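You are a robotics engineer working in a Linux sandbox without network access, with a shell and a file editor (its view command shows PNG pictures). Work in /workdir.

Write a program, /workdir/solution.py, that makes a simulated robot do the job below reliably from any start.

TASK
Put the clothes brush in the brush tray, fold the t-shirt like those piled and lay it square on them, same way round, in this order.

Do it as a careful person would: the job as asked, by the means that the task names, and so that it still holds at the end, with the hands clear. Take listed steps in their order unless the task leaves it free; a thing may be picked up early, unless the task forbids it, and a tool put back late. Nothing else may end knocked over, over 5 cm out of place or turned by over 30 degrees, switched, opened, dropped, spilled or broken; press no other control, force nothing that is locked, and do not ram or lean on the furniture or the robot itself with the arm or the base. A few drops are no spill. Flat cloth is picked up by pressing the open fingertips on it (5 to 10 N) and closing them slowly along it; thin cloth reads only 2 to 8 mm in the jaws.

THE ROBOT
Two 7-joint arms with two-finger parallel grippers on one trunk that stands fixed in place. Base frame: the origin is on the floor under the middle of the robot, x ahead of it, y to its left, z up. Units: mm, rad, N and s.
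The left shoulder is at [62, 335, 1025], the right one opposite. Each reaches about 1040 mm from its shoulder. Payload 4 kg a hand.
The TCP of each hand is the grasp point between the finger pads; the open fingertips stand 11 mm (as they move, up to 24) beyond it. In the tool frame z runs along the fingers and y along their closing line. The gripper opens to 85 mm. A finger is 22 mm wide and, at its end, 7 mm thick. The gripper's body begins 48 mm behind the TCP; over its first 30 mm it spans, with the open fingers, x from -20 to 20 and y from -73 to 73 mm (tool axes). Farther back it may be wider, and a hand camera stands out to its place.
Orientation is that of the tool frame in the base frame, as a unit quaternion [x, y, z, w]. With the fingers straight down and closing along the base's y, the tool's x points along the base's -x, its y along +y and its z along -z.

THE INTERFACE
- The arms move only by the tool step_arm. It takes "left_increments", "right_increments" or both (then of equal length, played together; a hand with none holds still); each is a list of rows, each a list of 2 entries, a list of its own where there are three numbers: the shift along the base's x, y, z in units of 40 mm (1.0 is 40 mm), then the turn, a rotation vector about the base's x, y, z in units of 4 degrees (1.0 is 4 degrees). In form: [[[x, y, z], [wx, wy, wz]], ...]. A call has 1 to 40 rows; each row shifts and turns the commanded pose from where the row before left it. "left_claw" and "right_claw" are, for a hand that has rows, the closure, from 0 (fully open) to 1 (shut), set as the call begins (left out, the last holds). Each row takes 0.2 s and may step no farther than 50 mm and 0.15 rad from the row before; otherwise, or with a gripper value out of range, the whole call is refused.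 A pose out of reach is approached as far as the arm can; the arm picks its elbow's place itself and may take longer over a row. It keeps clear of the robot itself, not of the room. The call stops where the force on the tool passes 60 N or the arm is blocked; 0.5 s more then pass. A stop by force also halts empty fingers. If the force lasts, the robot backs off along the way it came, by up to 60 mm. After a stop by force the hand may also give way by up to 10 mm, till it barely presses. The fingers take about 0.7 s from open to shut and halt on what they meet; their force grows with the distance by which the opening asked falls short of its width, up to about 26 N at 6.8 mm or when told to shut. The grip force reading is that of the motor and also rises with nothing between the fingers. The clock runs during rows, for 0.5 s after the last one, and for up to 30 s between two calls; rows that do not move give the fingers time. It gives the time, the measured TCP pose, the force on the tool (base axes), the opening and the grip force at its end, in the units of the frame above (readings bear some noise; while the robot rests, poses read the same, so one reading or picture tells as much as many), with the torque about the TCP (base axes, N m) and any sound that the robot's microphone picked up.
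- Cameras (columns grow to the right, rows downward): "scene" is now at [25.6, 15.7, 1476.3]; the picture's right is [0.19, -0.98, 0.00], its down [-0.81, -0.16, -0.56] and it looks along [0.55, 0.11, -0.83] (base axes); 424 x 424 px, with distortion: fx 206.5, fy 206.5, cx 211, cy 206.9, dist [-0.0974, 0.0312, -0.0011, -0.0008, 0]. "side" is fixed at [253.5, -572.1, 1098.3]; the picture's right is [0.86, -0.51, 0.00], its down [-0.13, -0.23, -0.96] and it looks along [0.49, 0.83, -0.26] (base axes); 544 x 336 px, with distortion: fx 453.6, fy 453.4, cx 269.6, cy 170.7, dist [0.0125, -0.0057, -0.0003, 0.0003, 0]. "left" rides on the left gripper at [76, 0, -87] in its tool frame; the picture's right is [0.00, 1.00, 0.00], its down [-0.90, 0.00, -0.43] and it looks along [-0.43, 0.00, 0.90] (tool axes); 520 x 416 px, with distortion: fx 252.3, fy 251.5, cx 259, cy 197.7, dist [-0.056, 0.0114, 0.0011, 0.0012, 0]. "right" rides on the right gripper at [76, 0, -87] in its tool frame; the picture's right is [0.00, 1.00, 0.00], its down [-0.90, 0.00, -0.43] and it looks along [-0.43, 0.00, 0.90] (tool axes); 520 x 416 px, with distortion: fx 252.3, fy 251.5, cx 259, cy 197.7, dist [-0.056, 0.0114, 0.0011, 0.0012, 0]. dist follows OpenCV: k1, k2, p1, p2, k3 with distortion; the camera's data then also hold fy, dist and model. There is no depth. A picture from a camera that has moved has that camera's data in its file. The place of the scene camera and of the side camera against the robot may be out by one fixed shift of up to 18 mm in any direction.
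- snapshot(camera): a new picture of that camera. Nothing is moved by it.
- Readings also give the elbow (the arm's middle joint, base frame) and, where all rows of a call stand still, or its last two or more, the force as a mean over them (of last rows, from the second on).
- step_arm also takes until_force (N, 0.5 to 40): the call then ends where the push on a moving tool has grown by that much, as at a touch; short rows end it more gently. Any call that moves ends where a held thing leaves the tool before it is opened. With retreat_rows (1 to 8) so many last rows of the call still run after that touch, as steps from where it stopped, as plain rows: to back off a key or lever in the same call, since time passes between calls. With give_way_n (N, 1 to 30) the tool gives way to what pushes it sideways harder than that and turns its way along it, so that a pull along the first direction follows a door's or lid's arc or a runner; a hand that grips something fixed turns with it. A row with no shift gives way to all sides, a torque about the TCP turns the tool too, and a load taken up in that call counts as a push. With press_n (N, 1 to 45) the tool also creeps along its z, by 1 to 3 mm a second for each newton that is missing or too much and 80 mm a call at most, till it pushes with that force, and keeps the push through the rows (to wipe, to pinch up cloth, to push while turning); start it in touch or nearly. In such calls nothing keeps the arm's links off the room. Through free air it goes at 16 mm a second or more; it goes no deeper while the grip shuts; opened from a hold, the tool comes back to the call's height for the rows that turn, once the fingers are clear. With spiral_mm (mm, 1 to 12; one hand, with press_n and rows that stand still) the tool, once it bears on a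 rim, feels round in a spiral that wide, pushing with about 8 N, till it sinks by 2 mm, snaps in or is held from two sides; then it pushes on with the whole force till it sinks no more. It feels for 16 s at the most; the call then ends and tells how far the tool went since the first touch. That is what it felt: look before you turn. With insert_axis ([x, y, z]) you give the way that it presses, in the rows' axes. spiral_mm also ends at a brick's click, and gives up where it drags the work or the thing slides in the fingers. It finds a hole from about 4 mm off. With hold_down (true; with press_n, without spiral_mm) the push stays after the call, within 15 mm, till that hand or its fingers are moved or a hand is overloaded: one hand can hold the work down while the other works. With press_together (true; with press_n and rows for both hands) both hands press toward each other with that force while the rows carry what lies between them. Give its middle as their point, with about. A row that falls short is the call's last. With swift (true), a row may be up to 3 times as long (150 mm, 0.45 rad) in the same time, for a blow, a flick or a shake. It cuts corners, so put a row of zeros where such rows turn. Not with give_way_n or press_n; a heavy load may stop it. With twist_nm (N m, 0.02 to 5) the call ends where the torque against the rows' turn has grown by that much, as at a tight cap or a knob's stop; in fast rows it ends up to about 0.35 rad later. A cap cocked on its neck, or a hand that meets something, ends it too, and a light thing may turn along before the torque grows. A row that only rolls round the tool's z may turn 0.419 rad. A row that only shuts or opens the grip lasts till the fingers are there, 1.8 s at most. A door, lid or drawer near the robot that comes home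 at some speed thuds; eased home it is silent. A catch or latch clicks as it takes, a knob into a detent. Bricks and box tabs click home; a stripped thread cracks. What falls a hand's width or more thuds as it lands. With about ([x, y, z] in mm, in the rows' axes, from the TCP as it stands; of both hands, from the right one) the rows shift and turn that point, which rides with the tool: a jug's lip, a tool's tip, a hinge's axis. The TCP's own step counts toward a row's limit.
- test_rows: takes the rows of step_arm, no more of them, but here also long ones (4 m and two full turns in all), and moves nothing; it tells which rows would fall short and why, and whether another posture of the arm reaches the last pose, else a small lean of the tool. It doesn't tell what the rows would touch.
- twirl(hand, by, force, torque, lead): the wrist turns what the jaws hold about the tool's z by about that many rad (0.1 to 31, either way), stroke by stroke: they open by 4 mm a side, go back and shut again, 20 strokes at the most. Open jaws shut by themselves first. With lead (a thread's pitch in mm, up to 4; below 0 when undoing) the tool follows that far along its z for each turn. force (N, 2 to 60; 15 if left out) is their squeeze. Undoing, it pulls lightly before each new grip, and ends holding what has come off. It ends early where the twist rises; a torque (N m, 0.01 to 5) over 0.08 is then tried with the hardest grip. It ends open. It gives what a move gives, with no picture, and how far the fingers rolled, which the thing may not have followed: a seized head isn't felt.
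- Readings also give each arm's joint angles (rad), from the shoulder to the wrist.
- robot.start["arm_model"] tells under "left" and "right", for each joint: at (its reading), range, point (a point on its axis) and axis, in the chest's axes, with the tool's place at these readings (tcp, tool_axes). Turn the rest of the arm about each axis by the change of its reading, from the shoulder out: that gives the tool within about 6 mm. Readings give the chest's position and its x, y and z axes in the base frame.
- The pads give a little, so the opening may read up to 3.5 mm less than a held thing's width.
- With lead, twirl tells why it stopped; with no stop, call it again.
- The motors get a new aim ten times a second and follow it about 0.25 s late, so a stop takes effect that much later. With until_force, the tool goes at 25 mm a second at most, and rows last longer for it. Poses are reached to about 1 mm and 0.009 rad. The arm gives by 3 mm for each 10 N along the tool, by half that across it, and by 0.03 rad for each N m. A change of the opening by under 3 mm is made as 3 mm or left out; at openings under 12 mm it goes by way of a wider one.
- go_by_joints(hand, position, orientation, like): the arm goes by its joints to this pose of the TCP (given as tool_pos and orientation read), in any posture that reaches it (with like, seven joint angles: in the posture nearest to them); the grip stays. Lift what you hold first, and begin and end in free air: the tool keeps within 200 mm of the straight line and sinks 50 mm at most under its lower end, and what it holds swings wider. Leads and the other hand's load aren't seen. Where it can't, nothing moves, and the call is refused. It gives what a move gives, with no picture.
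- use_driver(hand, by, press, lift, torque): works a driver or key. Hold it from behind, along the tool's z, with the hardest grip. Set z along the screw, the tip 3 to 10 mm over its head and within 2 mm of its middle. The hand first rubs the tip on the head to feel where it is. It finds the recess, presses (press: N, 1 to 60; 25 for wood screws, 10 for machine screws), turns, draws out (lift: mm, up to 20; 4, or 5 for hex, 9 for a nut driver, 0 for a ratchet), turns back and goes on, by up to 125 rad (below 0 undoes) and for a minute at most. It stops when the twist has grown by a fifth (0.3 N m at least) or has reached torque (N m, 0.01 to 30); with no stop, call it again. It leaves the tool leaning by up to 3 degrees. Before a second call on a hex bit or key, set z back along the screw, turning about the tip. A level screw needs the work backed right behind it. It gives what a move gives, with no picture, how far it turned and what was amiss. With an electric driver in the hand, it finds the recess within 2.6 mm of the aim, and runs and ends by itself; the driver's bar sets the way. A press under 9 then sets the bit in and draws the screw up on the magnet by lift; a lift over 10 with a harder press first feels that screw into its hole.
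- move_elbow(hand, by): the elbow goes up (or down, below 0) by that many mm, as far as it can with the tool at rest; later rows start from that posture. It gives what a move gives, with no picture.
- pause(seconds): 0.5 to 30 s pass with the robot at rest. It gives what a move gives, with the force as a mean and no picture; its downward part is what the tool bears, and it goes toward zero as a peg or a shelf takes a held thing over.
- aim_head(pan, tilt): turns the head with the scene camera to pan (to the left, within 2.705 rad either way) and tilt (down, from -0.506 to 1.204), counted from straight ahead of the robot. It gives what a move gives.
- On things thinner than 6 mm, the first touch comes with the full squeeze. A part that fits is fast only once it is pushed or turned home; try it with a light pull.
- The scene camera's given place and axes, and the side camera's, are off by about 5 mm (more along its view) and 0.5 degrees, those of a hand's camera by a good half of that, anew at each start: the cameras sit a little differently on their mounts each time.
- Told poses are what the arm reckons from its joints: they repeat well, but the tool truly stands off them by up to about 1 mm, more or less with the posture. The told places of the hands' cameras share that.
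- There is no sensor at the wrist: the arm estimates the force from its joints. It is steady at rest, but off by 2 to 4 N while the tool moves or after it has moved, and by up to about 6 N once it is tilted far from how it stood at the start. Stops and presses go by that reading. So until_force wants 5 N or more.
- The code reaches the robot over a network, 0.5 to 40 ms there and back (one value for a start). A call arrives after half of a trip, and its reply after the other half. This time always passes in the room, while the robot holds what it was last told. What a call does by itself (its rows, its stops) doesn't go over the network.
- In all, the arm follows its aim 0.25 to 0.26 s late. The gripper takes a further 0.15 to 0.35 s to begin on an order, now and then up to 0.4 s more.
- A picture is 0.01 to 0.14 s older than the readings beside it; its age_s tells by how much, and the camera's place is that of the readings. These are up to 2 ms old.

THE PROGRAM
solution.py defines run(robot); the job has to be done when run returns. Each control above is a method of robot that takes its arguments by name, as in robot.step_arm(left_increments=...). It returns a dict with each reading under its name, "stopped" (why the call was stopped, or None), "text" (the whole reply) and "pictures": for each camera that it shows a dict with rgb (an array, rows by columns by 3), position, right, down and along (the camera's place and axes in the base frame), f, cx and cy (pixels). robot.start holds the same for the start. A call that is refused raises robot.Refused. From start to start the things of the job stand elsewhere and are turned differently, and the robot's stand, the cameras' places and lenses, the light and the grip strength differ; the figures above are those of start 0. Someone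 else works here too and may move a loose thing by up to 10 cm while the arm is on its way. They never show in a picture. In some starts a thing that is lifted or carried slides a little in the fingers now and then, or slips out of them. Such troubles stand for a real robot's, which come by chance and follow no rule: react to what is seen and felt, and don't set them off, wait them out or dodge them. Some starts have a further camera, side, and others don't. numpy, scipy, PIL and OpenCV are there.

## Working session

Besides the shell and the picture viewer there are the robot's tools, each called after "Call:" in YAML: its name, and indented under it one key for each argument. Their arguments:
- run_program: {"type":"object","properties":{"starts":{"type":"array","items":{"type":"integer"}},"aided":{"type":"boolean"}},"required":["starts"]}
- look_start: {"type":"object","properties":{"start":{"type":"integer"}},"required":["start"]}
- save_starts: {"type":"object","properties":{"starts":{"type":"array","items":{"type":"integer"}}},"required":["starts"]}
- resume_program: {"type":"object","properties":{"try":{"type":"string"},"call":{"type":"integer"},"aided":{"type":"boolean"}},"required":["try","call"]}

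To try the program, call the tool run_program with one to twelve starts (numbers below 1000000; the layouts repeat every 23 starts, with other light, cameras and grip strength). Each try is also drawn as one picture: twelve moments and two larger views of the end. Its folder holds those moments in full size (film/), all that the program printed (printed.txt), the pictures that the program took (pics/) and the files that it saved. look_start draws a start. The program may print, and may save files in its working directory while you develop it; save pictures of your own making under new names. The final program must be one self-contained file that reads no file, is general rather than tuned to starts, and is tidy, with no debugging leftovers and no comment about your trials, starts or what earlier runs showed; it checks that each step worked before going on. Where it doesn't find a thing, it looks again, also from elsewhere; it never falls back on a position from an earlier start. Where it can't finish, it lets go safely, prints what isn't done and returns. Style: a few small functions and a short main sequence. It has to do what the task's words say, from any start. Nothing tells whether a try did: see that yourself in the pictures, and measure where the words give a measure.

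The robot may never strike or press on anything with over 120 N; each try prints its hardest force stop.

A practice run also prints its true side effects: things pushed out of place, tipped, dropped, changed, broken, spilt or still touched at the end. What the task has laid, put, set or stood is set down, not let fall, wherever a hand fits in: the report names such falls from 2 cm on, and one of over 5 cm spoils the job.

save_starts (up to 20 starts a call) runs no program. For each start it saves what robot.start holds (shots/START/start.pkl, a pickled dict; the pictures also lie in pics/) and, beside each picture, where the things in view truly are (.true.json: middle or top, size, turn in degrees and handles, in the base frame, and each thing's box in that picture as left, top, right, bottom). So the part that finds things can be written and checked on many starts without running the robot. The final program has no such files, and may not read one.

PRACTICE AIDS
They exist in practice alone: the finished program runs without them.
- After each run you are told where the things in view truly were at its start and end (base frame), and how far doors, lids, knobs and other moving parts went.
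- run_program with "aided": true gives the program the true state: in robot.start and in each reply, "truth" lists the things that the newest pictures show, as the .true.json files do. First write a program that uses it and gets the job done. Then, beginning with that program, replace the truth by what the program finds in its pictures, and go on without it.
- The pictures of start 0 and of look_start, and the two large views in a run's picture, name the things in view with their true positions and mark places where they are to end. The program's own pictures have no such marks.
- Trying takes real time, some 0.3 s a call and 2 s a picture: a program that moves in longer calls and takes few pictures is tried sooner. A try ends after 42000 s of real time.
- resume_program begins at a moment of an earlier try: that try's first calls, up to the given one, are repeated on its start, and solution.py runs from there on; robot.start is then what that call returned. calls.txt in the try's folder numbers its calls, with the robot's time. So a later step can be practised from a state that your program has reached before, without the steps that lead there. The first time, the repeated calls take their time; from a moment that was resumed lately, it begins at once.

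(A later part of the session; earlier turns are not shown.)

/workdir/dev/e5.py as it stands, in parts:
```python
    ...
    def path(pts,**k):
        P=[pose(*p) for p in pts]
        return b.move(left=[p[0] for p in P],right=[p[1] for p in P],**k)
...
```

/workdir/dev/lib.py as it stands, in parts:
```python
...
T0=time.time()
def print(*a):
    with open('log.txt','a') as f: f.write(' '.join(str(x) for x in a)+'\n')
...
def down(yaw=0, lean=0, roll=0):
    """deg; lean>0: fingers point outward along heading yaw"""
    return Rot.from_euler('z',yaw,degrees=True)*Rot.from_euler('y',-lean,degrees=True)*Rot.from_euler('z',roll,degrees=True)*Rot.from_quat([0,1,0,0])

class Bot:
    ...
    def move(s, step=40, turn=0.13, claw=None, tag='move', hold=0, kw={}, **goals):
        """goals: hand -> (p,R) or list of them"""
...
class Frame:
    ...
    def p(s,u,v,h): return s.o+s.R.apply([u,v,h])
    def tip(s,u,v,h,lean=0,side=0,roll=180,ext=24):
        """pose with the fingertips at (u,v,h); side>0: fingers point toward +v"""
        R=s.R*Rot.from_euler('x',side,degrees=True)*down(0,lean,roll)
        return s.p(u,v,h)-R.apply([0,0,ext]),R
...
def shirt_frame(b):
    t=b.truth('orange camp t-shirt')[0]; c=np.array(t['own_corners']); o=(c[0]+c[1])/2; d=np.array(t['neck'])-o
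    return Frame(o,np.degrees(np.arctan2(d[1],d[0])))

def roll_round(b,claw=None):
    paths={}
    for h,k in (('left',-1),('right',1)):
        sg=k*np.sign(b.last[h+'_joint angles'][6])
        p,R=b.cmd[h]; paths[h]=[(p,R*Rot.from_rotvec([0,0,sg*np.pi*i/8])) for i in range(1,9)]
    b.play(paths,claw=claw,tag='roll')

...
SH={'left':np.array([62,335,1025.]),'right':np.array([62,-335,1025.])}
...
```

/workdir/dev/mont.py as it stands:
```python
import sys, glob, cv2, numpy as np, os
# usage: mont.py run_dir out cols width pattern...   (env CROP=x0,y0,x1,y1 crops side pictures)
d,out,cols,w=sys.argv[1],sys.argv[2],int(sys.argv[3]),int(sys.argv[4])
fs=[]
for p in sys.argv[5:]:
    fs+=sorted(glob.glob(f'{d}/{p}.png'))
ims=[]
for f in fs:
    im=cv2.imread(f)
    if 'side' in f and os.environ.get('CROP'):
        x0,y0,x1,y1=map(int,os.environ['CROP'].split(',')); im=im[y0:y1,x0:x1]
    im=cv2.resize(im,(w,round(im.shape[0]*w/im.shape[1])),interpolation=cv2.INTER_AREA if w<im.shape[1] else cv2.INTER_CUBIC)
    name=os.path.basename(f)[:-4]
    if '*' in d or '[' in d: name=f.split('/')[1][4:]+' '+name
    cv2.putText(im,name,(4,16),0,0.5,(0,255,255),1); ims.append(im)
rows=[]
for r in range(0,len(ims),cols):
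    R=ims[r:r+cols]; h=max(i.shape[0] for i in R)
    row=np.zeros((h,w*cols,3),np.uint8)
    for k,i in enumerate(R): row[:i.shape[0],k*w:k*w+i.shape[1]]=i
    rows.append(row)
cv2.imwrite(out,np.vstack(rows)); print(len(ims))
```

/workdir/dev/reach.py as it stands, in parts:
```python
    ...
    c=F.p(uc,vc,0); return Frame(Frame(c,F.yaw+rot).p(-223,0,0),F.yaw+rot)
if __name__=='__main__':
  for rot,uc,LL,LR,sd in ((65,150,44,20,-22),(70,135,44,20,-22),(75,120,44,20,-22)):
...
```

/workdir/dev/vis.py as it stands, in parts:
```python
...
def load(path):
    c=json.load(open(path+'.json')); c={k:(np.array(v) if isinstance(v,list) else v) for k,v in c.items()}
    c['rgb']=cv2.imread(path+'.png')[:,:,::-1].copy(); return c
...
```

View /workdir/pics/s3.png

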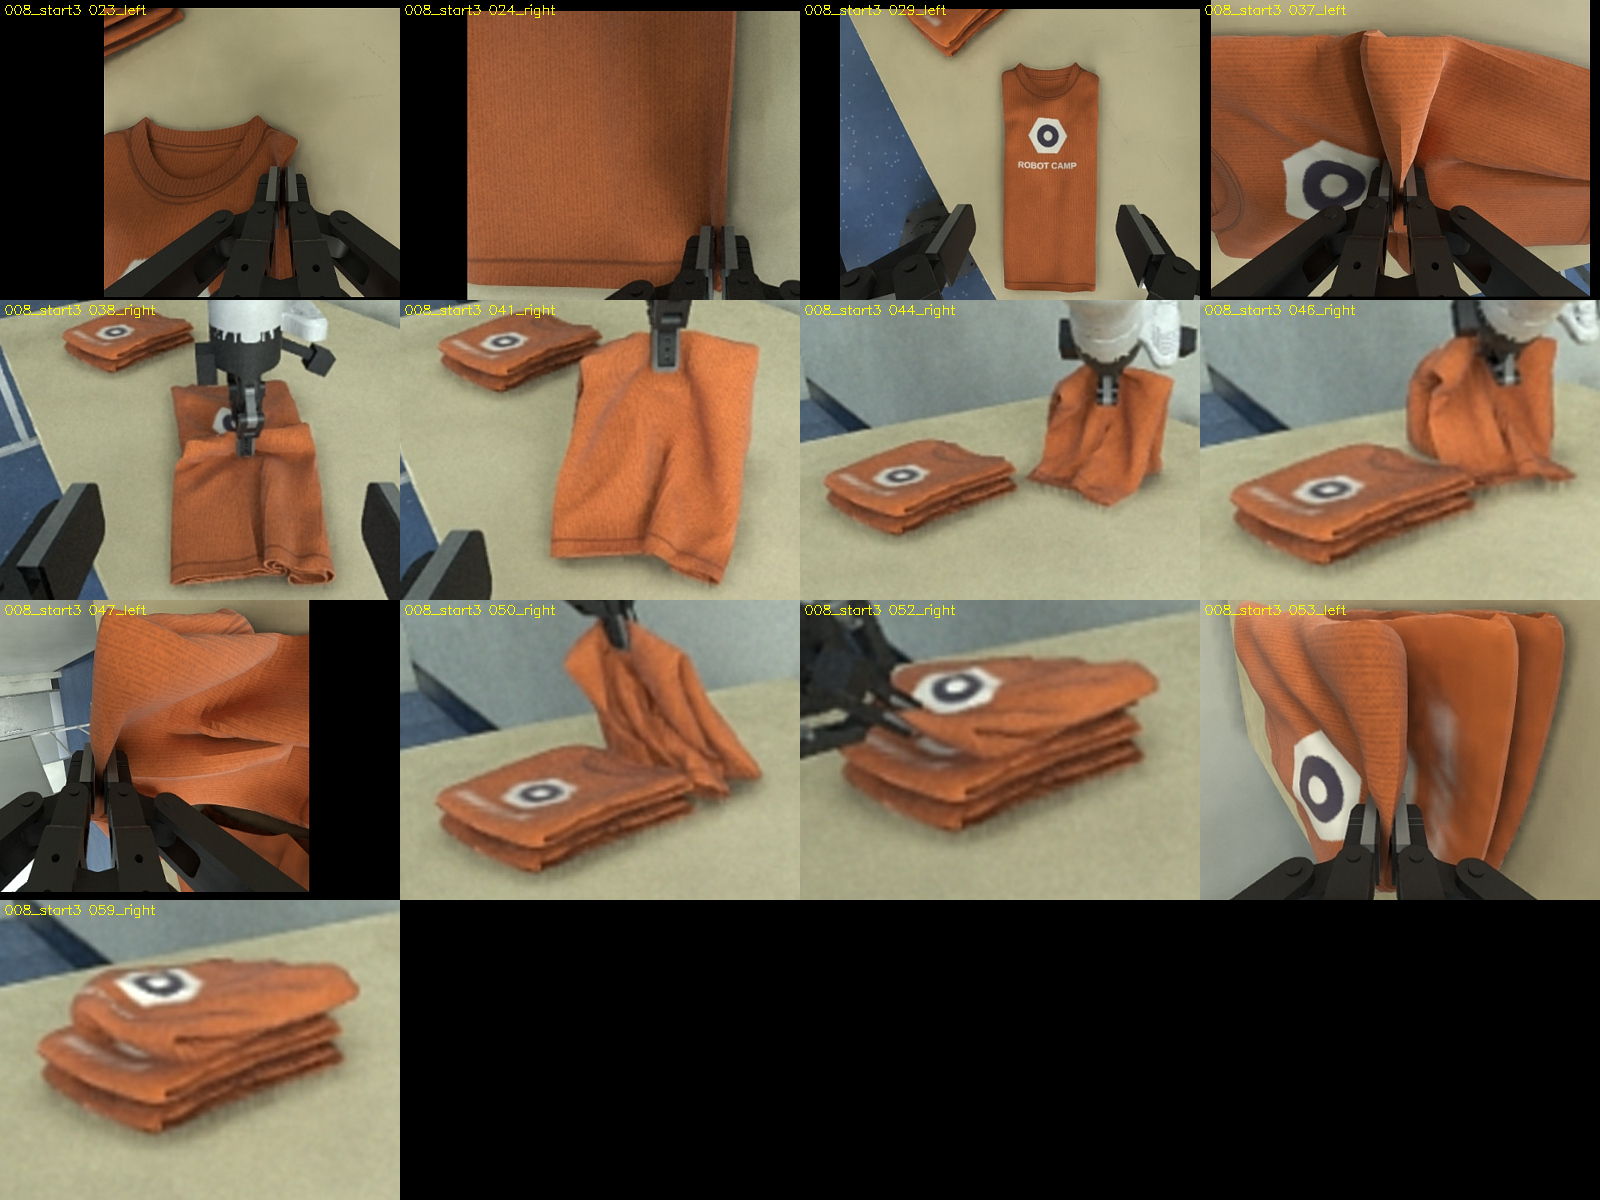

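```bash
cd /workdir; cat > dev/look.py <<'E'
def run(robot):
    b=Bot(robot); F=shirt_frame(b); D={}; TT={}
    def keep(name,cam):
        r=robot.snapshot(camera=cam); D[name]=r['pictures'][cam]
        for t in r['truth']: TT[t['name']+(str(round(t['centre'][2])) if t['name'].startswith('folded') else '')]=t
    roll_round(b)
    b.move(left=(np.array([470,520,1130.]),down(0,40,180)),right=(np.array([470,-200,1130.]),down(0,40,180)),step=48)
    keep('left0','left'); keep('right0','right')
    robot.aim_head(pan=0.3,tilt=0.85); keep('scene0','scene')
    t=max([t for t in TT.values() if t['name'].startswith('folded')],key=lambda t:t['centre'][2]); P=Frame(t['centre'],t['yaw']+90)
    B=Frame(TT['clothes brush']['centre'],TT['clothes brush']['yaw']); t=TT['brush tray']; T=Frame(t.get('top',t.get('centre')),t['yaw'])
    b.move(left=P.tip(-42,0,170,25),right=T.tip(-42,0,130,25),step=48)
    keep('pile','left'); keep('tray','right')
    b.move(left=P.tip(-42,0,260,25),right=B.tip(-42,0,120,25),step=48)
    keep('brush','right'); keep('pile2','left')
    b.move(left=F.tip(120,0,300,33),right=(np.array([470,-300,1000.]),down(0,40,180)),step=48)
    keep('shirt','left')
    pickle.dump((D,TT),open('look.pkl','wb'))
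E
cat dev/lib.py dev/look.py > solution.py; python3 - <<'E'
import json
print(json.dumps(json.load(open('/workdir/shots/3/pics/000_scene.true.json')))[:2500])
E
```

```text
{"time_s": 0.0, "things": [{"name": "clothes brush", "centre": [636.0, -42.0, 754.0], "size": [130.0, 40.0, 28.0], "yaw": 30.0, "tilt": 0, "foot_top_z": [740.0, 768.0], "box": [225, 204, 249, 231]}, {"name": "brush tray", "top": [724.0, -218.0, 744.0], "size": [152.0, 72.0], "yaw": 23.0}, {"name": "orange camp t-shirt", "centre": [757.0, 196.0, 742.0], "corners": [[910.0, -35.0, 743.0], [830.0, 463.0, 743.0], [501.0, 323.0, 742.0], [554.0, -5.0, 742.0]], "top_z": 748.0, "own_corners": [[501.0, 323.0, 742.0], [554.0, -5.0, 742.0], [910.0, -35.0, 743.0], [830.0, 463.0, 743.0]], "lies_open": 1.0, "neck": [957.0, 228.0, 742.0], "box": [132, 167, 237, 241]}, {"name": "brush tray", "centre": [724.0, -218.0, 754.0], "size": [180.0, 100.0, 28.0], "yaw": 23.0, "tilt": 0, "foot_top_z": [740.0, 768.0], "box": [257, 186, 297, 222]}]}
```

Call:
run_program:
  starts: [0]
  aided: true

```text
start 0: the program ran to its end; ended at 13 s after 14 calls; force stops 0; side effects: none; picture: runs/009_start0/film.png
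truly, at the start (base frame, mm): clothes brush middle [692.0, 77.0, 754.0], turned 13.0 degrees; brush tray top [717.0, -78.0, 744.0], turned 9.0 degrees; orange camp t-shirt middle [704.0, 292.0, 742.0], its own corners (two of the hem, then the upper outer ends) [[441.0, 403.0, 742.0], [515.0, 78.0, 742.0], [872.0, 71.0, 743.0], [760.0, 563.0, 743.0]], the middle of its top edge [901.0, 337.0, 742.0], 100% lying open; folded camp t-shirt middle [538.0, 631.0, 771.0], turned -90.0 degrees; folded camp t-shirt middle [537.0, 620.0, 750.0], turned -92.0 degrees; brush tray middle [717.0, -78.0, 754.0], turned 9.0 degrees
truly, at the end (base frame, mm): clothes brush middle [692.0, 77.0, 754.0], turned 13.0 degrees; brush tray top [717.0, -78.0, 744.0], turned 9.0 degrees; orange camp t-shirt middle [704.0, 292.0, 742.0], its own corners (two of the hem, then the upper outer ends) [[441.0, 403.0, 742.0], [515.0, 78.0, 742.0], [872.0, 71.0, 743.0], [760.0, 563.0, 743.0]], the middle of its top edge [901.0, 337.0, 742.0], 100% lying open; brush tray middle [717.0, -78.0, 754.0], turned 9.0 degrees
```

Call:
run_program:
  starts: [1,2,3,4,5,6,7,8,9,10,11]
  aided: true

```text
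start 1: the program ran to its end; ended at 16 s after 14 calls; force stops 0; side effects: none; picture: runs/010_start1/film.png
truly, at the start (base frame, mm): clothes brush middle [637.0, -26.0, 754.0], turned -10.0 degrees; brush tray top [696.0, -207.0, 744.0], turned 29.0 degrees; orange camp t-shirt middle [745.0, 199.0, 742.0], its own corners (two of the hem, then the upper outer ends) [[502.0, 349.0, 742.0], [526.0, 16.0, 742.0], [877.0, -45.0, 743.0], [842.0, 458.0, 743.0]], the middle of its top edge [947.0, 213.0, 742.0], 100% lying open; brush tray middle [696.0, -207.0, 754.0], turned 29.0 degrees
truly, at the end (base frame, mm): clothes brush middle [637.0, -26.0, 754.0], turned -10.0 degrees; brush tray top [696.0, -207.0, 744.0], turned 29.0 degrees; orange camp t-shirt middle [745.0, 199.0, 742.0], its own corners (two of the hem, then the upper outer ends) [[502.0, 349.0, 742.0], [526.0, 16.0, 742.0], [877.0, -45.0, 743.0], [842.0, 458.0, 743.0]], the middle of its top edge [947.0, 213.0, 742.0], 100% lying open; brush tray middle [696.0, -207.0, 754.0], turned 29.0 degrees

start 2: the program ran to its end; ended at 15 s after 14 calls; force stops 0; side effects: none; picture: runs/010_start2/film.png
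truly, at the start (base frame, mm): clothes brush middle [629.0, 30.0, 754.0], turned 20.0 degrees; brush tray top [631.0, -128.0, 744.0], turned 6.0 degrees; orange camp t-shirt middle [751.0, 259.0, 742.0], its own corners (two of the hem, then the upper outer ends) [[512.0, 416.0, 742.0], [527.0, 83.0, 742.0], [876.0, 12.0, 743.0], [854.0, 517.0, 743.0]], the middle of its top edge [953.0, 268.0, 742.0], 100% lying open; brush tray middle [631.0, -128.0, 754.0], turned 6.0 degrees; folded camp t-shirt middle [645.0, 635.0, 771.0], turned -73.0 degrees; folded camp t-shirt middle [648.0, 633.0, 750.0], turned -76.0 degrees
truly, at the end (base frame, mm): clothes brush middle [629.0, 30.0, 754.0], turned 20.0 degrees; brush tray top [631.0, -128.0, 744.0], turned 6.0 degrees; orange camp t-shirt middle [751.0, 259.0, 742.0], its own corners (two of the hem, then the upper outer ends) [[512.0, 416.0, 742.0], [527.0, 83.0, 742.0], [876.0, 12.0, 743.0], [854.0, 517.0, 743.0]], the middle of its top edge [953.0, 268.0, 742.0], 100% lying open; brush tray middle [631.0, -128.0, 754.0], turned 6.0 degrees

start 3: the program ran to its end; ended at 19 s after 14 calls; force stops 0; side effects: none; picture: runs/010_start3/film.png
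truly, at the start (base frame, mm): clothes brush middle [636.0, -42.0, 754.0], turned 30.0 degrees; brush tray top [724.0, -218.0, 744.0], turned 23.0 degrees; orange camp t-shirt middle [757.0, 196.0, 742.0], its own corners (two of the hem, then the upper outer ends) [[501.0, 323.0, 742.0], [554.0, -5.0, 742.0], [910.0, -35.0, 743.0], [830.0, 463.0, 743.0]], the middle of its top edge [957.0, 228.0, 742.0], 100% lying open; brush tray middle [724.0, -218.0, 754.0], turned 23.0 degrees
truly, at the end (base frame, mm): clothes brush middle [636.0, -42.0, 754.0], turned 30.0 degrees; brush tray top [724.0, -218.0, 744.0], turned 23.0 degrees; orange camp t-shirt middle [757.0, 196.0, 742.0], its own corners (two of the hem, then the upper outer ends) [[501.0, 323.0, 742.0], [554.0, -5.0, 742.0], [910.0, -35.0, 743.0], [830.0, 463.0, 743.0]], the middle of its top edge [957.0, 228.0, 742.0], 100% lying open; brush tray middle [724.0, -218.0, 754.0], turned 23.0 degrees

start 4: the program ran to its end; ended at 13 s after 14 calls; force stops 0; side effects: none; picture: runs/010_start4/film.png
truly, at the start (base frame, mm): clothes brush middle [651.0, -50.0, 754.0], turned -3.0 degrees; brush tray top [688.0, -160.0, 744.0], turned 19.0 degrees; orange camp t-shirt middle [730.0, 200.0, 742.0], its own corners (two of the hem, then the upper outer ends) [[471.0, 318.0, 742.0], [535.0, -9.0, 742.0], [892.0, -26.0, 743.0], [794.0, 469.0, 743.0]], the middle of its top edge [929.0, 239.0, 742.0], 100% lying open; brush tray middle [688.0, -160.0, 754.0], turned 19.0 degrees; folded camp t-shirt middle [627.0, 575.0, 771.0], turned -77.0 degrees; folded camp t-shirt middle [627.0, 566.0, 750.0], turned -80.0 degrees
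truly, at the end (base frame, mm): clothes brush middle [651.0, -50.0, 754.0], turned -3.0 degrees; brush tray top [688.0, -160.0, 744.0], turned 19.0 degrees; orange camp t-shirt middle [730.0, 200.0, 742.0], its own corners (two of the hem, then the upper outer ends) [[471.0, 318.0, 742.0], [535.0, -9.0, 742.0], [892.0, -26.0, 743.0], [794.0, 469.0, 743.0]], the middle of its top edge [929.0, 239.0, 742.0], 100% lying open; brush tray middle [688.0, -160.0, 754.0], turned 19.0 degrees

start 5: the program ran to its end; ended at 19 s after 14 calls; force stops 0; side effects: none; picture: runs/010_start5/film.png
truly, at the start (base frame, mm): clothes brush middle [650.0, -92.0, 754.0], turned -6.0 degrees; brush tray top [682.0, -252.0, 744.0], turned -4.0 degrees; orange camp t-shirt middle [744.0, 159.0, 742.0], its own corners (two of the hem, then the upper outer ends) [[491.0, 291.0, 742.0], [539.0, -39.0, 742.0], [894.0, -75.0, 743.0], [822.0, 425.0, 743.0]], the middle of its top edge [945.0, 187.0, 742.0], 100% lying open; brush tray middle [682.0, -252.0, 754.0], turned -4.0 degrees
truly, at the end (base frame, mm): clothes brush middle [650.0, -92.0, 754.0], turned -6.0 degrees; brush tray top [682.0, -252.0, 744.0], turned -4.0 degrees; orange camp t-shirt middle [744.0, 159.0, 742.0], its own corners (two of the hem, then the upper outer ends) [[491.0, 291.0, 742.0], [539.0, -39.0, 742.0], [894.0, -75.0, 743.0], [822.0, 425.0, 743.0]], the middle of its top edge [945.0, 187.0, 742.0], 100% lying open; brush tray middle [682.0, -252.0, 754.0], turned -4.0 degrees

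start 6: the program ran to its end; ended at 14 s after 14 calls; force stops 0; side effects: none; picture: runs/010_start6/film.png
truly, at the start (base frame, mm): clothes brush middle [628.0, -39.0, 754.0], turned 22.0 degrees; brush tray top [683.0, -145.0, 744.0], turned 5.0 degrees; orange camp t-shirt middle [735.0, 231.0, 742.0], its own corners (two of the hem, then the upper outer ends) [[471.0, 339.0, 742.0], [548.0, 15.0, 742.0], [905.0, 12.0, 743.0], [788.0, 503.0, 743.0]], the middle of its top edge [932.0, 278.0, 742.0], 100% lying open; folded camp t-shirt middle [555.0, 557.0, 771.0], turned -63.0 degrees; folded camp t-shirt middle [557.0, 555.0, 750.0], turned -66.0 degrees; brush tray middle [683.0, -145.0, 754.0], turned 5.0 degrees
truly, at the end (base frame, mm): clothes brush middle [628.0, -39.0, 754.0], turned 22.0 degrees; brush tray top [683.0, -145.0, 744.0], turned 5.0 degrees; orange camp t-shirt middle [735.0, 231.0, 742.0], its own corners (two of the hem, then the upper outer ends) [[471.0, 339.0, 742.0], [548.0, 15.0, 742.0], [905.0, 12.0, 743.0], [788.0, 503.0, 743.0]], the middle of its top edge [932.0, 278.0, 742.0], 100% lying open; brush tray middle [683.0, -145.0, 754.0], turned 5.0 degrees

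start 7: the program ran to its end; ended at 15 s after 14 calls; force stops 0; side effects: none; picture: runs/010_start7/film.png
truly, at the start (base frame, mm): clothes brush middle [606.0, -19.0, 754.0], turned -17.0 degrees; brush tray top [659.0, -162.0, 744.0], turned -6.0 degrees; orange camp t-shirt middle [761.0, 212.0, 742.0], its own corners (two of the hem, then the upper outer ends) [[523.0, 370.0, 742.0], [536.0, 37.0, 742.0], [885.0, -35.0, 743.0], [866.0, 469.0, 743.0]], the middle of its top edge [963.0, 220.0, 742.0], 100% lying open; brush tray middle [659.0, -162.0, 754.0], turned -6.0 degrees; folded camp t-shirt middle [679.0, 577.0, 771.0], turned -86.0 degrees; folded camp t-shirt middle [678.0, 569.0, 750.0], turned -89.0 degrees
truly, at the end (base frame, mm): clothes brush middle [606.0, -19.0, 754.0], turned -17.0 degrees; brush tray top [659.0, -162.0, 744.0], turned -6.0 degrees; orange camp t-shirt middle [761.0, 212.0, 742.0], its own corners (two of the hem, then the upper outer ends) [[523.0, 370.0, 742.0], [536.0, 37.0, 742.0], [885.0, -35.0, 743.0], [866.0, 469.0, 743.0]], the middle of its top edge [963.0, 220.0, 742.0], 100% lying open; brush tray middle [659.0, -162.0, 754.0], turned -6.0 degrees

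start 8: the program ran to its end; ended at 15 s after 14 calls; force stops 0; side effects: none; picture: runs/010_start8/film.png
truly, at the start (base frame, mm): clothes brush middle [602.0, -40.0, 754.0], turned 12.0 degrees; brush tray top [659.0, -199.0, 744.0], turned -20.0 degrees; orange camp t-shirt middle [733.0, 205.0, 742.0], its own corners (two of the hem, then the upper outer ends) [[489.0, 352.0, 742.0], [516.0, 20.0, 742.0], [869.0, -37.0, 743.0], [827.0, 466.0, 743.0]], the middle of its top edge [935.0, 222.0, 742.0], 100% lying open; brush tray middle [659.0, -199.0, 754.0], turned -20.0 degrees
truly, at the end (base frame, mm): clothes brush middle [602.0, -40.0, 754.0], turned 12.0 degrees; brush tray top [659.0, -199.0, 744.0], turned -20.0 degrees; orange camp t-shirt middle [733.0, 205.0, 742.0], its own corners (two of the hem, then the upper outer ends) [[489.0, 352.0, 742.0], [516.0, 20.0, 742.0], [869.0, -37.0, 743.0], [827.0, 466.0, 743.0]], the middle of its top edge [935.0, 222.0, 742.0], 100% lying open; brush tray middle [659.0, -199.0, 754.0], turned -20.0 degrees

start 9: the program ran to its end; ended at 17 s after 14 calls; force stops 0; side effects: none; picture: runs/010_start9/film.png
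truly, at the start (base frame, mm): clothes brush middle [579.0, -31.0, 754.0], turned -4.0 degrees; brush tray top [696.0, -195.0, 744.0], turned -14.0 degrees; orange camp t-shirt middle [737.0, 196.0, 742.0], its own corners (two of the hem, then the upper outer ends) [[494.0, 345.0, 742.0], [518.0, 13.0, 742.0], [870.0, -48.0, 743.0], [834.0, 456.0, 743.0]], the middle of its top edge [940.0, 210.0, 742.0], 100% lying open; brush tray middle [696.0, -195.0, 754.0], turned -14.0 degrees; folded camp t-shirt middle [637.0, 567.0, 771.0], turned -99.0 degrees; folded camp t-shirt middle [634.0, 557.0, 750.0], turned -101.0 degrees
truly, at the end (base frame, mm): clothes brush middle [579.0, -31.0, 754.0], turned -4.0 degrees; brush tray top [696.0, -195.0, 744.0], turned -14.0 degrees; orange camp t-shirt middle [737.0, 196.0, 742.0], its own corners (two of the hem, then the upper outer ends) [[494.0, 345.0, 742.0], [518.0, 13.0, 742.0], [870.0, -48.0, 743.0], [834.0, 456.0, 743.0]], the middle of its top edge [940.0, 210.0, 742.0], 100% lying open; brush tray middle [696.0, -195.0, 754.0], turned -14.0 degrees

start 10: the program ran to its end; ended at 15 s after 14 calls; force stops 0; side effects: none; picture: runs/010_start10/film.png
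truly, at the start (base frame, mm): clothes brush middle [693.0, 130.0, 754.0], turned -8.0 degrees; brush tray top [665.0, -57.0, 744.0], turned 47.0 degrees; orange camp t-shirt middle [731.0, 349.0, 742.0], its own corners (two of the hem, then the upper outer ends) [[475.0, 475.0, 742.0], [531.0, 147.0, 742.0], [887.0, 120.0, 743.0], [802.0, 617.0, 743.0]], the middle of its top edge [931.0, 383.0, 742.0], 100% lying open; brush tray middle [665.0, -57.0, 754.0], turned 47.0 degrees
truly, at the end (base frame, mm): clothes brush middle [693.0, 130.0, 754.0], turned -8.0 degrees; brush tray top [665.0, -57.0, 744.0], turned 47.0 degrees; orange camp t-shirt middle [731.0, 349.0, 742.0], its own corners (two of the hem, then the upper outer ends) [[475.0, 475.0, 742.0], [531.0, 147.0, 742.0], [887.0, 120.0, 743.0], [802.0, 617.0, 743.0]], the middle of its top edge [931.0, 383.0, 742.0], 100% lying open; brush tray middle [665.0, -57.0, 754.0], turned 47.0 degrees

start 11: the program ran to its end; ended at 14 s after 14 calls; force stops 0; side effects: none; picture: runs/010_start11/film.png
truly, at the start (base frame, mm): clothes brush middle [670.0, -102.0, 754.0], turned -3.0 degrees; brush tray top [715.0, -234.0, 744.0], turned -19.0 degrees; orange camp t-shirt middle [751.0, 144.0, 742.0], its own corners (two of the hem, then the upper outer ends) [[501.0, 282.0, 742.0], [540.0, -49.0, 742.0], [895.0, -94.0, 743.0], [835.0, 408.0, 743.0]], the middle of its top edge [952.0, 167.0, 742.0], 100% lying open; brush tray middle [715.0, -234.0, 754.0], turned -19.0 degrees; folded camp t-shirt middle [630.0, 507.0, 771.0], turned -103.0 degrees; folded camp t-shirt middle [626.0, 501.0, 750.0], turned -105.0 degrees
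truly, at the end (base frame, mm): clothes brush middle [670.0, -102.0, 754.0], turned -3.0 degrees; brush tray top [715.0, -234.0, 744.0], turned -19.0 degrees; orange camp t-shirt middle [751.0, 144.0, 742.0], its own corners (two of the hem, then the upper outer ends) [[501.0, 282.0, 742.0], [540.0, -49.0, 742.0], [895.0, -94.0, 743.0], [835.0, 408.0, 743.0]], the middle of its top edge [952.0, 167.0, 742.0], 100% lying open; brush tray middle [715.0, -234.0, 754.0], turned -19.0 degrees
```

Call:
run_program:
  starts: [12,13,14,15,16,17,18,19,20,21,22]
  aided: true

```text
start 12: the program ran to its end; ended at 16 s after 14 calls; force stops 0; side effects: none; picture: runs/011_start12/film.png
truly, at the start (base frame, mm): clothes brush middle [677.0, -49.0, 754.0], turned 8.0 degrees; brush tray top [701.0, -202.0, 744.0], turned 38.0 degrees; orange camp t-shirt middle [749.0, 189.0, 742.0], its own corners (two of the hem, then the upper outer ends) [[496.0, 322.0, 742.0], [542.0, -8.0, 742.0], [897.0, -45.0, 743.0], [828.0, 455.0, 743.0]], the middle of its top edge [950.0, 217.0, 742.0], 100% lying open; brush tray middle [701.0, -202.0, 754.0], turned 38.0 degrees; folded camp t-shirt middle [648.0, 581.0, 771.0], turned -93.0 degrees; folded camp t-shirt middle [646.0, 568.0, 750.0], turned -95.0 degrees
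truly, at the end (base frame, mm): clothes brush middle [677.0, -49.0, 754.0], turned 8.0 degrees; brush tray top [701.0, -202.0, 744.0], turned 38.0 degrees; orange camp t-shirt middle [749.0, 189.0, 742.0], its own corners (two of the hem, then the upper outer ends) [[496.0, 322.0, 742.0], [542.0, -8.0, 742.0], [897.0, -45.0, 743.0], [828.0, 455.0, 743.0]], the middle of its top edge [950.0, 217.0, 742.0], 100% lying open; brush tray middle [701.0, -202.0, 754.0], turned 38.0 degrees

start 13: the program ran to its end; ended at 14 s after 14 calls; force stops 0; side effects: none; picture: runs/011_start13/film.png
truly, at the start (base frame, mm): clothes brush middle [623.0, 0.0, 754.0], turned 11.0 degrees; brush tray top [634.0, -180.0, 744.0], turned -13.0 degrees; orange camp t-shirt middle [735.0, 208.0, 742.0], its own corners (two of the hem, then the upper outer ends) [[488.0, 351.0, 742.0], [521.0, 20.0, 742.0], [874.0, -32.0, 743.0], [825.0, 470.0, 743.0]], the middle of its top edge [937.0, 228.0, 742.0], 100% lying open; brush tray middle [634.0, -180.0, 754.0], turned -13.0 degrees
truly, at the end (base frame, mm): clothes brush middle [623.0, 0.0, 754.0], turned 11.0 degrees; brush tray top [634.0, -180.0, 744.0], turned -13.0 degrees; orange camp t-shirt middle [735.0, 208.0, 742.0], its own corners (two of the hem, then the upper outer ends) [[488.0, 351.0, 742.0], [521.0, 20.0, 742.0], [874.0, -32.0, 743.0], [825.0, 470.0, 743.0]], the middle of its top edge [937.0, 228.0, 742.0], 100% lying open; brush tray middle [634.0, -180.0, 754.0], turned -13.0 degrees

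start 14: the program ran to its end; ended at 13 s after 14 calls; force stops 0; side effects: none; picture: runs/011_start14/film.png
truly, at the start (base frame, mm): clothes brush middle [688.0, -88.0, 754.0], turned 13.0 degrees; brush tray top [720.0, -232.0, 744.0], turned -34.0 degrees; orange camp t-shirt middle [760.0, 140.0, 742.0], its own corners (two of the hem, then the upper outer ends) [[531.0, 310.0, 742.0], [526.0, -23.0, 742.0], [871.0, -114.0, 743.0], [879.0, 391.0, 743.0]], the middle of its top edge [963.0, 137.0, 742.0], 100% lying open; brush tray middle [720.0, -232.0, 754.0], turned -34.0 degrees; folded camp t-shirt middle [658.0, 522.0, 771.0], turned -86.0 degrees; folded camp t-shirt middle [660.0, 517.0, 750.0], turned -88.0 degrees
truly, at the end (base frame, mm): clothes brush middle [688.0, -88.0, 754.0], turned 13.0 degrees; brush tray top [720.0, -232.0, 744.0], turned -34.0 degrees; orange camp t-shirt middle [760.0, 140.0, 742.0], its own corners (two of the hem, then the upper outer ends) [[531.0, 310.0, 742.0], [526.0, -23.0, 742.0], [871.0, -114.0, 743.0], [879.0, 391.0, 743.0]], the middle of its top edge [963.0, 137.0, 742.0], 100% lying open; brush tray middle [720.0, -232.0, 754.0], turned -34.0 degrees

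start 15: the program crashed; ended at 6 s after 6 calls; force stops 0; side effects: none; picture: runs/011_start15/film.png
truly, at the start (base frame, mm): clothes brush middle [589.0, 33.0, 754.0], turned -9.0 degrees; brush tray top [625.0, -151.0, 744.0], turned 23.0 degrees; orange camp t-shirt middle [765.0, 241.0, 742.0], its own corners (two of the hem, then the upper outer ends) [[535.0, 410.0, 742.0], [531.0, 77.0, 742.0], [877.0, -13.0, 743.0], [882.0, 492.0, 743.0]], the middle of its top edge [967.0, 238.0, 742.0], 100% lying open; brush tray middle [625.0, -151.0, 754.0], turned 23.0 degrees
truly, at the end (base frame, mm): clothes brush middle [589.0, 33.0, 754.0], turned -9.0 degrees; brush tray top [625.0, -151.0, 744.0], turned 23.0 degrees; orange camp t-shirt middle [765.0, 241.0, 742.0], its own corners (two of the hem, then the upper outer ends) [[535.0, 410.0, 742.0], [531.0, 77.0, 742.0], [877.0, -13.0, 743.0], [882.0, 492.0, 743.0]], the middle of its top edge [967.0, 238.0, 742.0], 100% lying open; brush tray middle [625.0, -151.0, 754.0], turned 23.0 degrees
Traceback (most recent call last):
  File "solution.py", line 126, in run
    t=max([t for t in TT.values() if t['name'].startswith('folded')],key=lambda t:t['centre'][2]); P=Frame(t['centre'],t['yaw']+90)
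ValueError: max() iterable argument is empty

start 16: the program ran to its end; ended at 14 s after 14 calls; force stops 0; side effects: none; picture: runs/011_start16/film.png
truly, at the start (base frame, mm): clothes brush middle [708.0, -63.0, 754.0], turned -11.0 degrees; brush tray top [637.0, -230.0, 744.0], turned 21.0 degrees; orange camp t-shirt middle [757.0, 180.0, 742.0], its own corners (two of the hem, then the upper outer ends) [[517.0, 335.0, 742.0], [533.0, 3.0, 742.0], [883.0, -67.0, 743.0], [860.0, 437.0, 743.0]], the middle of its top edge [959.0, 189.0, 742.0], 100% lying open; folded camp t-shirt middle [627.0, 537.0, 771.0], turned -91.0 degrees; brush tray middle [637.0, -230.0, 754.0], turned 21.0 degrees; folded camp t-shirt middle [626.0, 525.0, 750.0], turned -94.0 degrees
truly, at the end (base frame, mm): clothes brush middle [708.0, -63.0, 754.0], turned -11.0 degrees; brush tray top [637.0, -230.0, 744.0], turned 21.0 degrees; orange camp t-shirt middle [757.0, 180.0, 742.0], its own corners (two of the hem, then the upper outer ends) [[517.0, 335.0, 742.0], [533.0, 3.0, 742.0], [883.0, -67.0, 743.0], [860.0, 437.0, 743.0]], the middle of its top edge [959.0, 189.0, 742.0], 100% lying open; brush tray middle [637.0, -230.0, 754.0], turned 21.0 degrees

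start 17: the program ran to its end; ended at 15 s after 14 calls; force stops 0; side effects: none; picture: runs/011_start17/film.png
truly, at the start (base frame, mm): clothes brush middle [655.0, -91.0, 754.0], turned 2.0 degrees; brush tray top [654.0, -212.0, 744.0], turned -10.0 degrees; orange camp t-shirt middle [738.0, 186.0, 742.0], its own corners (two of the hem, then the upper outer ends) [[495.0, 336.0, 742.0], [519.0, 4.0, 742.0], [870.0, -57.0, 743.0], [835.0, 446.0, 743.0]], the middle of its top edge [940.0, 201.0, 742.0], 100% lying open; brush tray middle [654.0, -212.0, 754.0], turned -10.0 degrees
truly, at the end (base frame, mm): clothes brush middle [655.0, -91.0, 754.0], turned 2.0 degrees; brush tray top [654.0, -212.0, 744.0], turned -10.0 degrees; orange camp t-shirt middle [738.0, 186.0, 742.0], its own corners (two of the hem, then the upper outer ends) [[495.0, 336.0, 742.0], [519.0, 4.0, 742.0], [870.0, -57.0, 743.0], [835.0, 446.0, 743.0]], the middle of its top edge [940.0, 201.0, 742.0], 100% lying open; brush tray middle [654.0, -212.0, 754.0], turned -10.0 degrees

start 18: the program ran to its end; ended at 16 s after 14 calls; force stops 0; side effects: none; picture: runs/011_start18/film.png
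truly, at the start (base frame, mm): clothes brush middle [625.0, -28.0, 754.0], turned -8.0 degrees; brush tray top [631.0, -175.0, 744.0], turned 39.0 degrees; orange camp t-shirt middle [767.0, 203.0, 742.0], its own corners (two of the hem, then the upper outer ends) [[536.0, 369.0, 742.0], [535.0, 36.0, 742.0], [882.0, -50.0, 743.0], [882.0, 455.0, 743.0]], the middle of its top edge [970.0, 203.0, 742.0], 100% lying open; brush tray middle [631.0, -175.0, 754.0], turned 39.0 degrees
truly, at the end (base frame, mm): clothes brush middle [625.0, -28.0, 754.0], turned -8.0 degrees; brush tray top [631.0, -175.0, 744.0], turned 39.0 degrees; orange camp t-shirt middle [767.0, 203.0, 742.0], its own corners (two of the hem, then the upper outer ends) [[536.0, 369.0, 742.0], [535.0, 36.0, 742.0], [882.0, -50.0, 743.0], [882.0, 455.0, 743.0]], the middle of its top edge [970.0, 203.0, 742.0], 100% lying open; brush tray middle [631.0, -175.0, 754.0], turned 39.0 degrees

start 19: the program ran to its end; ended at 15 s after 14 calls; force stops 0; side effects: none; picture: runs/011_start19/film.png
truly, at the start (base frame, mm): clothes brush middle [664.0, -68.0, 754.0], turned 7.0 degrees; brush tray top [720.0, -276.0, 744.0], turned -30.0 degrees; orange camp t-shirt middle [744.0, 150.0, 742.0], its own corners (two of the hem, then the upper outer ends) [[491.0, 281.0, 742.0], [539.0, -48.0, 742.0], [894.0, -84.0, 743.0], [822.0, 416.0, 743.0]], the middle of its top edge [945.0, 179.0, 742.0], 100% lying open; brush tray middle [720.0, -276.0, 754.0], turned -30.0 degrees
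truly, at the end (base frame, mm): clothes brush middle [664.0, -68.0, 754.0], turned 7.0 degrees; brush tray top [720.0, -276.0, 744.0], turned -30.0 degrees; orange camp t-shirt middle [744.0, 150.0, 742.0], its own corners (two of the hem, then the upper outer ends) [[491.0, 281.0, 742.0], [539.0, -48.0, 742.0], [894.0, -84.0, 743.0], [822.0, 416.0, 743.0]], the middle of its top edge [945.0, 179.0, 742.0], 100% lying open; brush tray middle [720.0, -276.0, 754.0], turned -30.0 degrees

start 20: the program ran to its end; ended at 15 s after 14 calls; force stops 0; side effects: none; picture: runs/011_start20/film.png
truly, at the start (base frame, mm): clothes brush middle [597.0, -10.0, 754.0], turned 10.0 degrees; brush tray top [675.0, -140.0, 744.0], turned 17.0 degrees; orange camp t-shirt middle [730.0, 231.0, 742.0], its own corners (two of the hem, then the upper outer ends) [[479.0, 366.0, 742.0], [522.0, 35.0, 742.0], [877.0, -4.0, 743.0], [811.0, 496.0, 743.0]], the middle of its top edge [931.0, 258.0, 742.0], 100% lying open; brush tray middle [675.0, -140.0, 754.0], turned 17.0 degrees; folded camp t-shirt middle [636.0, 602.0, 771.0], turned -81.0 degrees; folded camp t-shirt middle [636.0, 594.0, 750.0], turned -84.0 degrees
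truly, at the end (base frame, mm): clothes brush middle [597.0, -10.0, 754.0], turned 10.0 degrees; brush tray top [675.0, -140.0, 744.0], turned 17.0 degrees; orange camp t-shirt middle [730.0, 231.0, 742.0], its own corners (two of the hem, then the upper outer ends) [[479.0, 366.0, 742.0], [522.0, 35.0, 742.0], [877.0, -4.0, 743.0], [811.0, 496.0, 743.0]], the middle of its top edge [931.0, 258.0, 742.0], 100% lying open; brush tray middle [675.0, -140.0, 754.0], turned 17.0 degrees

start 21: the program ran to its end; ended at 15 s after 14 calls; force stops 0; side effects: none; picture: runs/011_start21/film.png
truly, at the start (base frame, mm): clothes brush middle [676.0, -89.0, 754.0], turned -1.0 degrees; brush tray top [682.0, -225.0, 744.0], turned -5.0 degrees; orange camp t-shirt middle [746.0, 174.0, 742.0], its own corners (two of the hem, then the upper outer ends) [[490.0, 300.0, 742.0], [544.0, -28.0, 742.0], [900.0, -56.0, 743.0], [817.0, 442.0, 743.0]], the middle of its top edge [945.0, 207.0, 742.0], 100% lying open; brush tray middle [682.0, -225.0, 754.0], turned -5.0 degrees
truly, at the end (base frame, mm): clothes brush middle [676.0, -89.0, 754.0], turned -1.0 degrees; brush tray top [682.0, -225.0, 744.0], turned -5.0 degrees; orange camp t-shirt middle [746.0, 174.0, 742.0], its own corners (two of the hem, then the upper outer ends) [[490.0, 300.0, 742.0], [544.0, -28.0, 742.0], [900.0, -56.0, 743.0], [817.0, 442.0, 743.0]], the middle of its top edge [945.0, 207.0, 742.0], 100% lying open; brush tray middle [682.0, -225.0, 754.0], turned -5.0 degrees

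start 22: the program ran to its end; ended at 15 s after 14 calls; force stops 0; side effects: none; picture: runs/011_start22/film.png
truly, at the start (base frame, mm): clothes brush middle [677.0, 38.0, 754.0], turned -9.0 degrees; brush tray top [673.0, -84.0, 744.0], turned 17.0 degrees; orange camp t-shirt middle [719.0, 303.0, 742.0], its own corners (two of the hem, then the upper outer ends) [[454.0, 411.0, 742.0], [532.0, 87.0, 742.0], [889.0, 84.0, 743.0], [771.0, 575.0, 743.0]], the middle of its top edge [916.0, 350.0, 742.0], 100% lying open; brush tray middle [673.0, -84.0, 754.0], turned 17.0 degrees
truly, at the end (base frame, mm): clothes brush middle [677.0, 38.0, 754.0], turned -9.0 degrees; brush tray top [673.0, -84.0, 744.0], turned 17.0 degrees; orange camp t-shirt middle [719.0, 303.0, 742.0], its own corners (two of the hem, then the upper outer ends) [[454.0, 411.0, 742.0], [532.0, 87.0, 742.0], [889.0, 84.0, 743.0], [771.0, 575.0, 743.0]], the middle of its top edge [916.0, 350.0, 742.0], 100% lying open; brush tray middle [673.0, -84.0, 754.0], turned 17.0 degrees
```

```bash
cd /workdir; mkdir -p looks; for d in runs/009_start* runs/010_start* runs/011_start*; do n=${d##*start}; [ -f $d/look.pkl ] && cp $d/look.pkl looks/$n.pkl; done; cat > dev/piles.py <<'E'
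import sys,pickle,glob; sys.path.insert(0,'dev')
exec(open('dev/lib.py').read().replace('def print(*a)','def _print(*a)'))
def layout(n):
    D,TT=pickle.load(open(f'/workdir/looks/{n}.pkl','rb'))
    t=TT['folded camp t-shirt771']; P=Frame(t['centre'],t['yaw']+90)
    t=TT['orange camp t-shirt']; c=np.array(t['own_corners']); o=(c[0]+c[1])/2; d=np.array(t['neck'])-o
    F=Frame(o,np.degrees(np.arctan2(d[1],d[0])))
    return D,TT,F,P
NS=[n for n in range(23) if n!=15]
if __name__=='__main__':
  for n in NS:
    D,TT,F,P=layout(n)
    print(n,P.o[:2],P.yaw,'F',F.o[:2],round(F.yaw),'reach near/mid/far',[int(np.linalg.norm(P.p(u,-80,h)-SH['right'])) for u,h in((-105,55),(0,160),(115,270))],'low',int(np.linalg.norm(P.p(0,-80,60)-SH['right'])),TT['folded camp t-shirt771']['size'])
E
python3 dev/piles.py; python3 dev/mont.py runs/011_start15/pics pics/m.png 3 500 '00[3-9]_*'
```

```text
0 [538. 631.] 0.0 F [478.  240.5] 13 reach near/mid/far [987, 1013, 1065] low 1030 [189.0, 229.0, 21.0]
1 [612. 612.] 4.0 F [514.  182.5] 4 reach near/mid/far [997, 1037, 1102] low 1054 [189.0, 229.0, 21.0]
2 [645. 635.] 17.0 F [519.5 249.5] 2 reach near/mid/far [1026, 1087, 1171] low 1103 [189.0, 229.0, 21.0]
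3 [650. 598.] 27.0 F [527.5 159. ] 9 reach near/mid/far [998, 1071, 1167] low 1087 [189.0, 229.0, 21.0]
4 [627. 575.] 13.0 F [503.  154.5] 11 reach near/mid/far [968, 1023, 1104] low 1040 [189.0, 229.0, 21.0]
5 [656. 536.] 11.0 F [515. 126.] 8 reach near/mid/far [951, 1007, 1088] low 1024 [189.0, 229.0, 21.0]
6 [555. 557.] 27.0 F [509.5 177. ] 13 reach near/mid/far [916, 984, 1077] low 1002 [189.0, 229.0, 21.0]
7 [679. 577.] 4.0 F [529.5 203.5] 2 reach near/mid/far [1000, 1046, 1117] low 1063 [189.0, 229.0, 21.0]
8 [676. 617.] -9.0 F [502.5 186. ] 5 reach near/mid/far [1044, 1067, 1114] low 1083 [189.0, 229.0, 21.0]
9 [637. 567.] -9.0 F [506. 179.] 4 reach near/mid/far [983, 1004, 1051] low 1021 [189.0, 229.0, 21.0]
10 [563. 695.] 7.0 F [503. 311.] 10 reach near/mid/far [1047, 1086, 1149] low 1102 [189.0, 229.0, 21.0]
11 [630. 507.] -13.0 F [520.5 116.5] 7 reach near/mid/far [934, 949, 991] low 967 [189.0, 229.0, 21.0]
12 [648. 581.] -3.0 F [519. 157.] 8 reach near/mid/far [994, 1026, 1083] low 1043 [189.0, 229.0, 21.0]
13 [691. 628.] -8.0 F [504.5 185.5] 6 reach near/mid/far [1060, 1085, 1135] low 1101 [189.0, 229.0, 21.0]
14 [658. 522.] 4.0 F [528.5 143.5] -1 reach near/mid/far [944, 990, 1062] low 1008 [189.0, 229.0, 21.0]
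16 [627. 537.] -1.0 F [525. 169.] 3 reach near/mid/far [945, 980, 1041] low 997 [189.0, 229.0, 21.0]
17 [687. 576.] -15.0 F [507. 170.] 4 reach near/mid/far [1023, 1037, 1076] low 1053 [189.0, 229.0, 21.0]
18 [690. 614.] -21.0 F [535.5 202.5] 0 reach near/mid/far [1065, 1067, 1092] low 1083 [189.0, 229.0, 21.0]
19 [682. 546.] 32.0 F [515.  116.5] 8 reach near/mid/far [977, 1056, 1158] low 1072 [189.0, 229.0, 21.0]
20 [636. 602.] 9.0 F [500.5 200.5] 8 reach near/mid/far [997, 1046, 1121] low 1063 [189.0, 229.0, 21.0]
21 [704. 580.] 8.0 F [517. 136.] 9 reach near/mid/far [1014, 1068, 1146] low 1084 [189.0, 229.0, 21.0]
22 [591. 711.] 11.0 F [493. 249.] 13 reach near/mid/far [1070, 1117, 1187] low 1132 [189.0, 229.0, 21.0]
3
```

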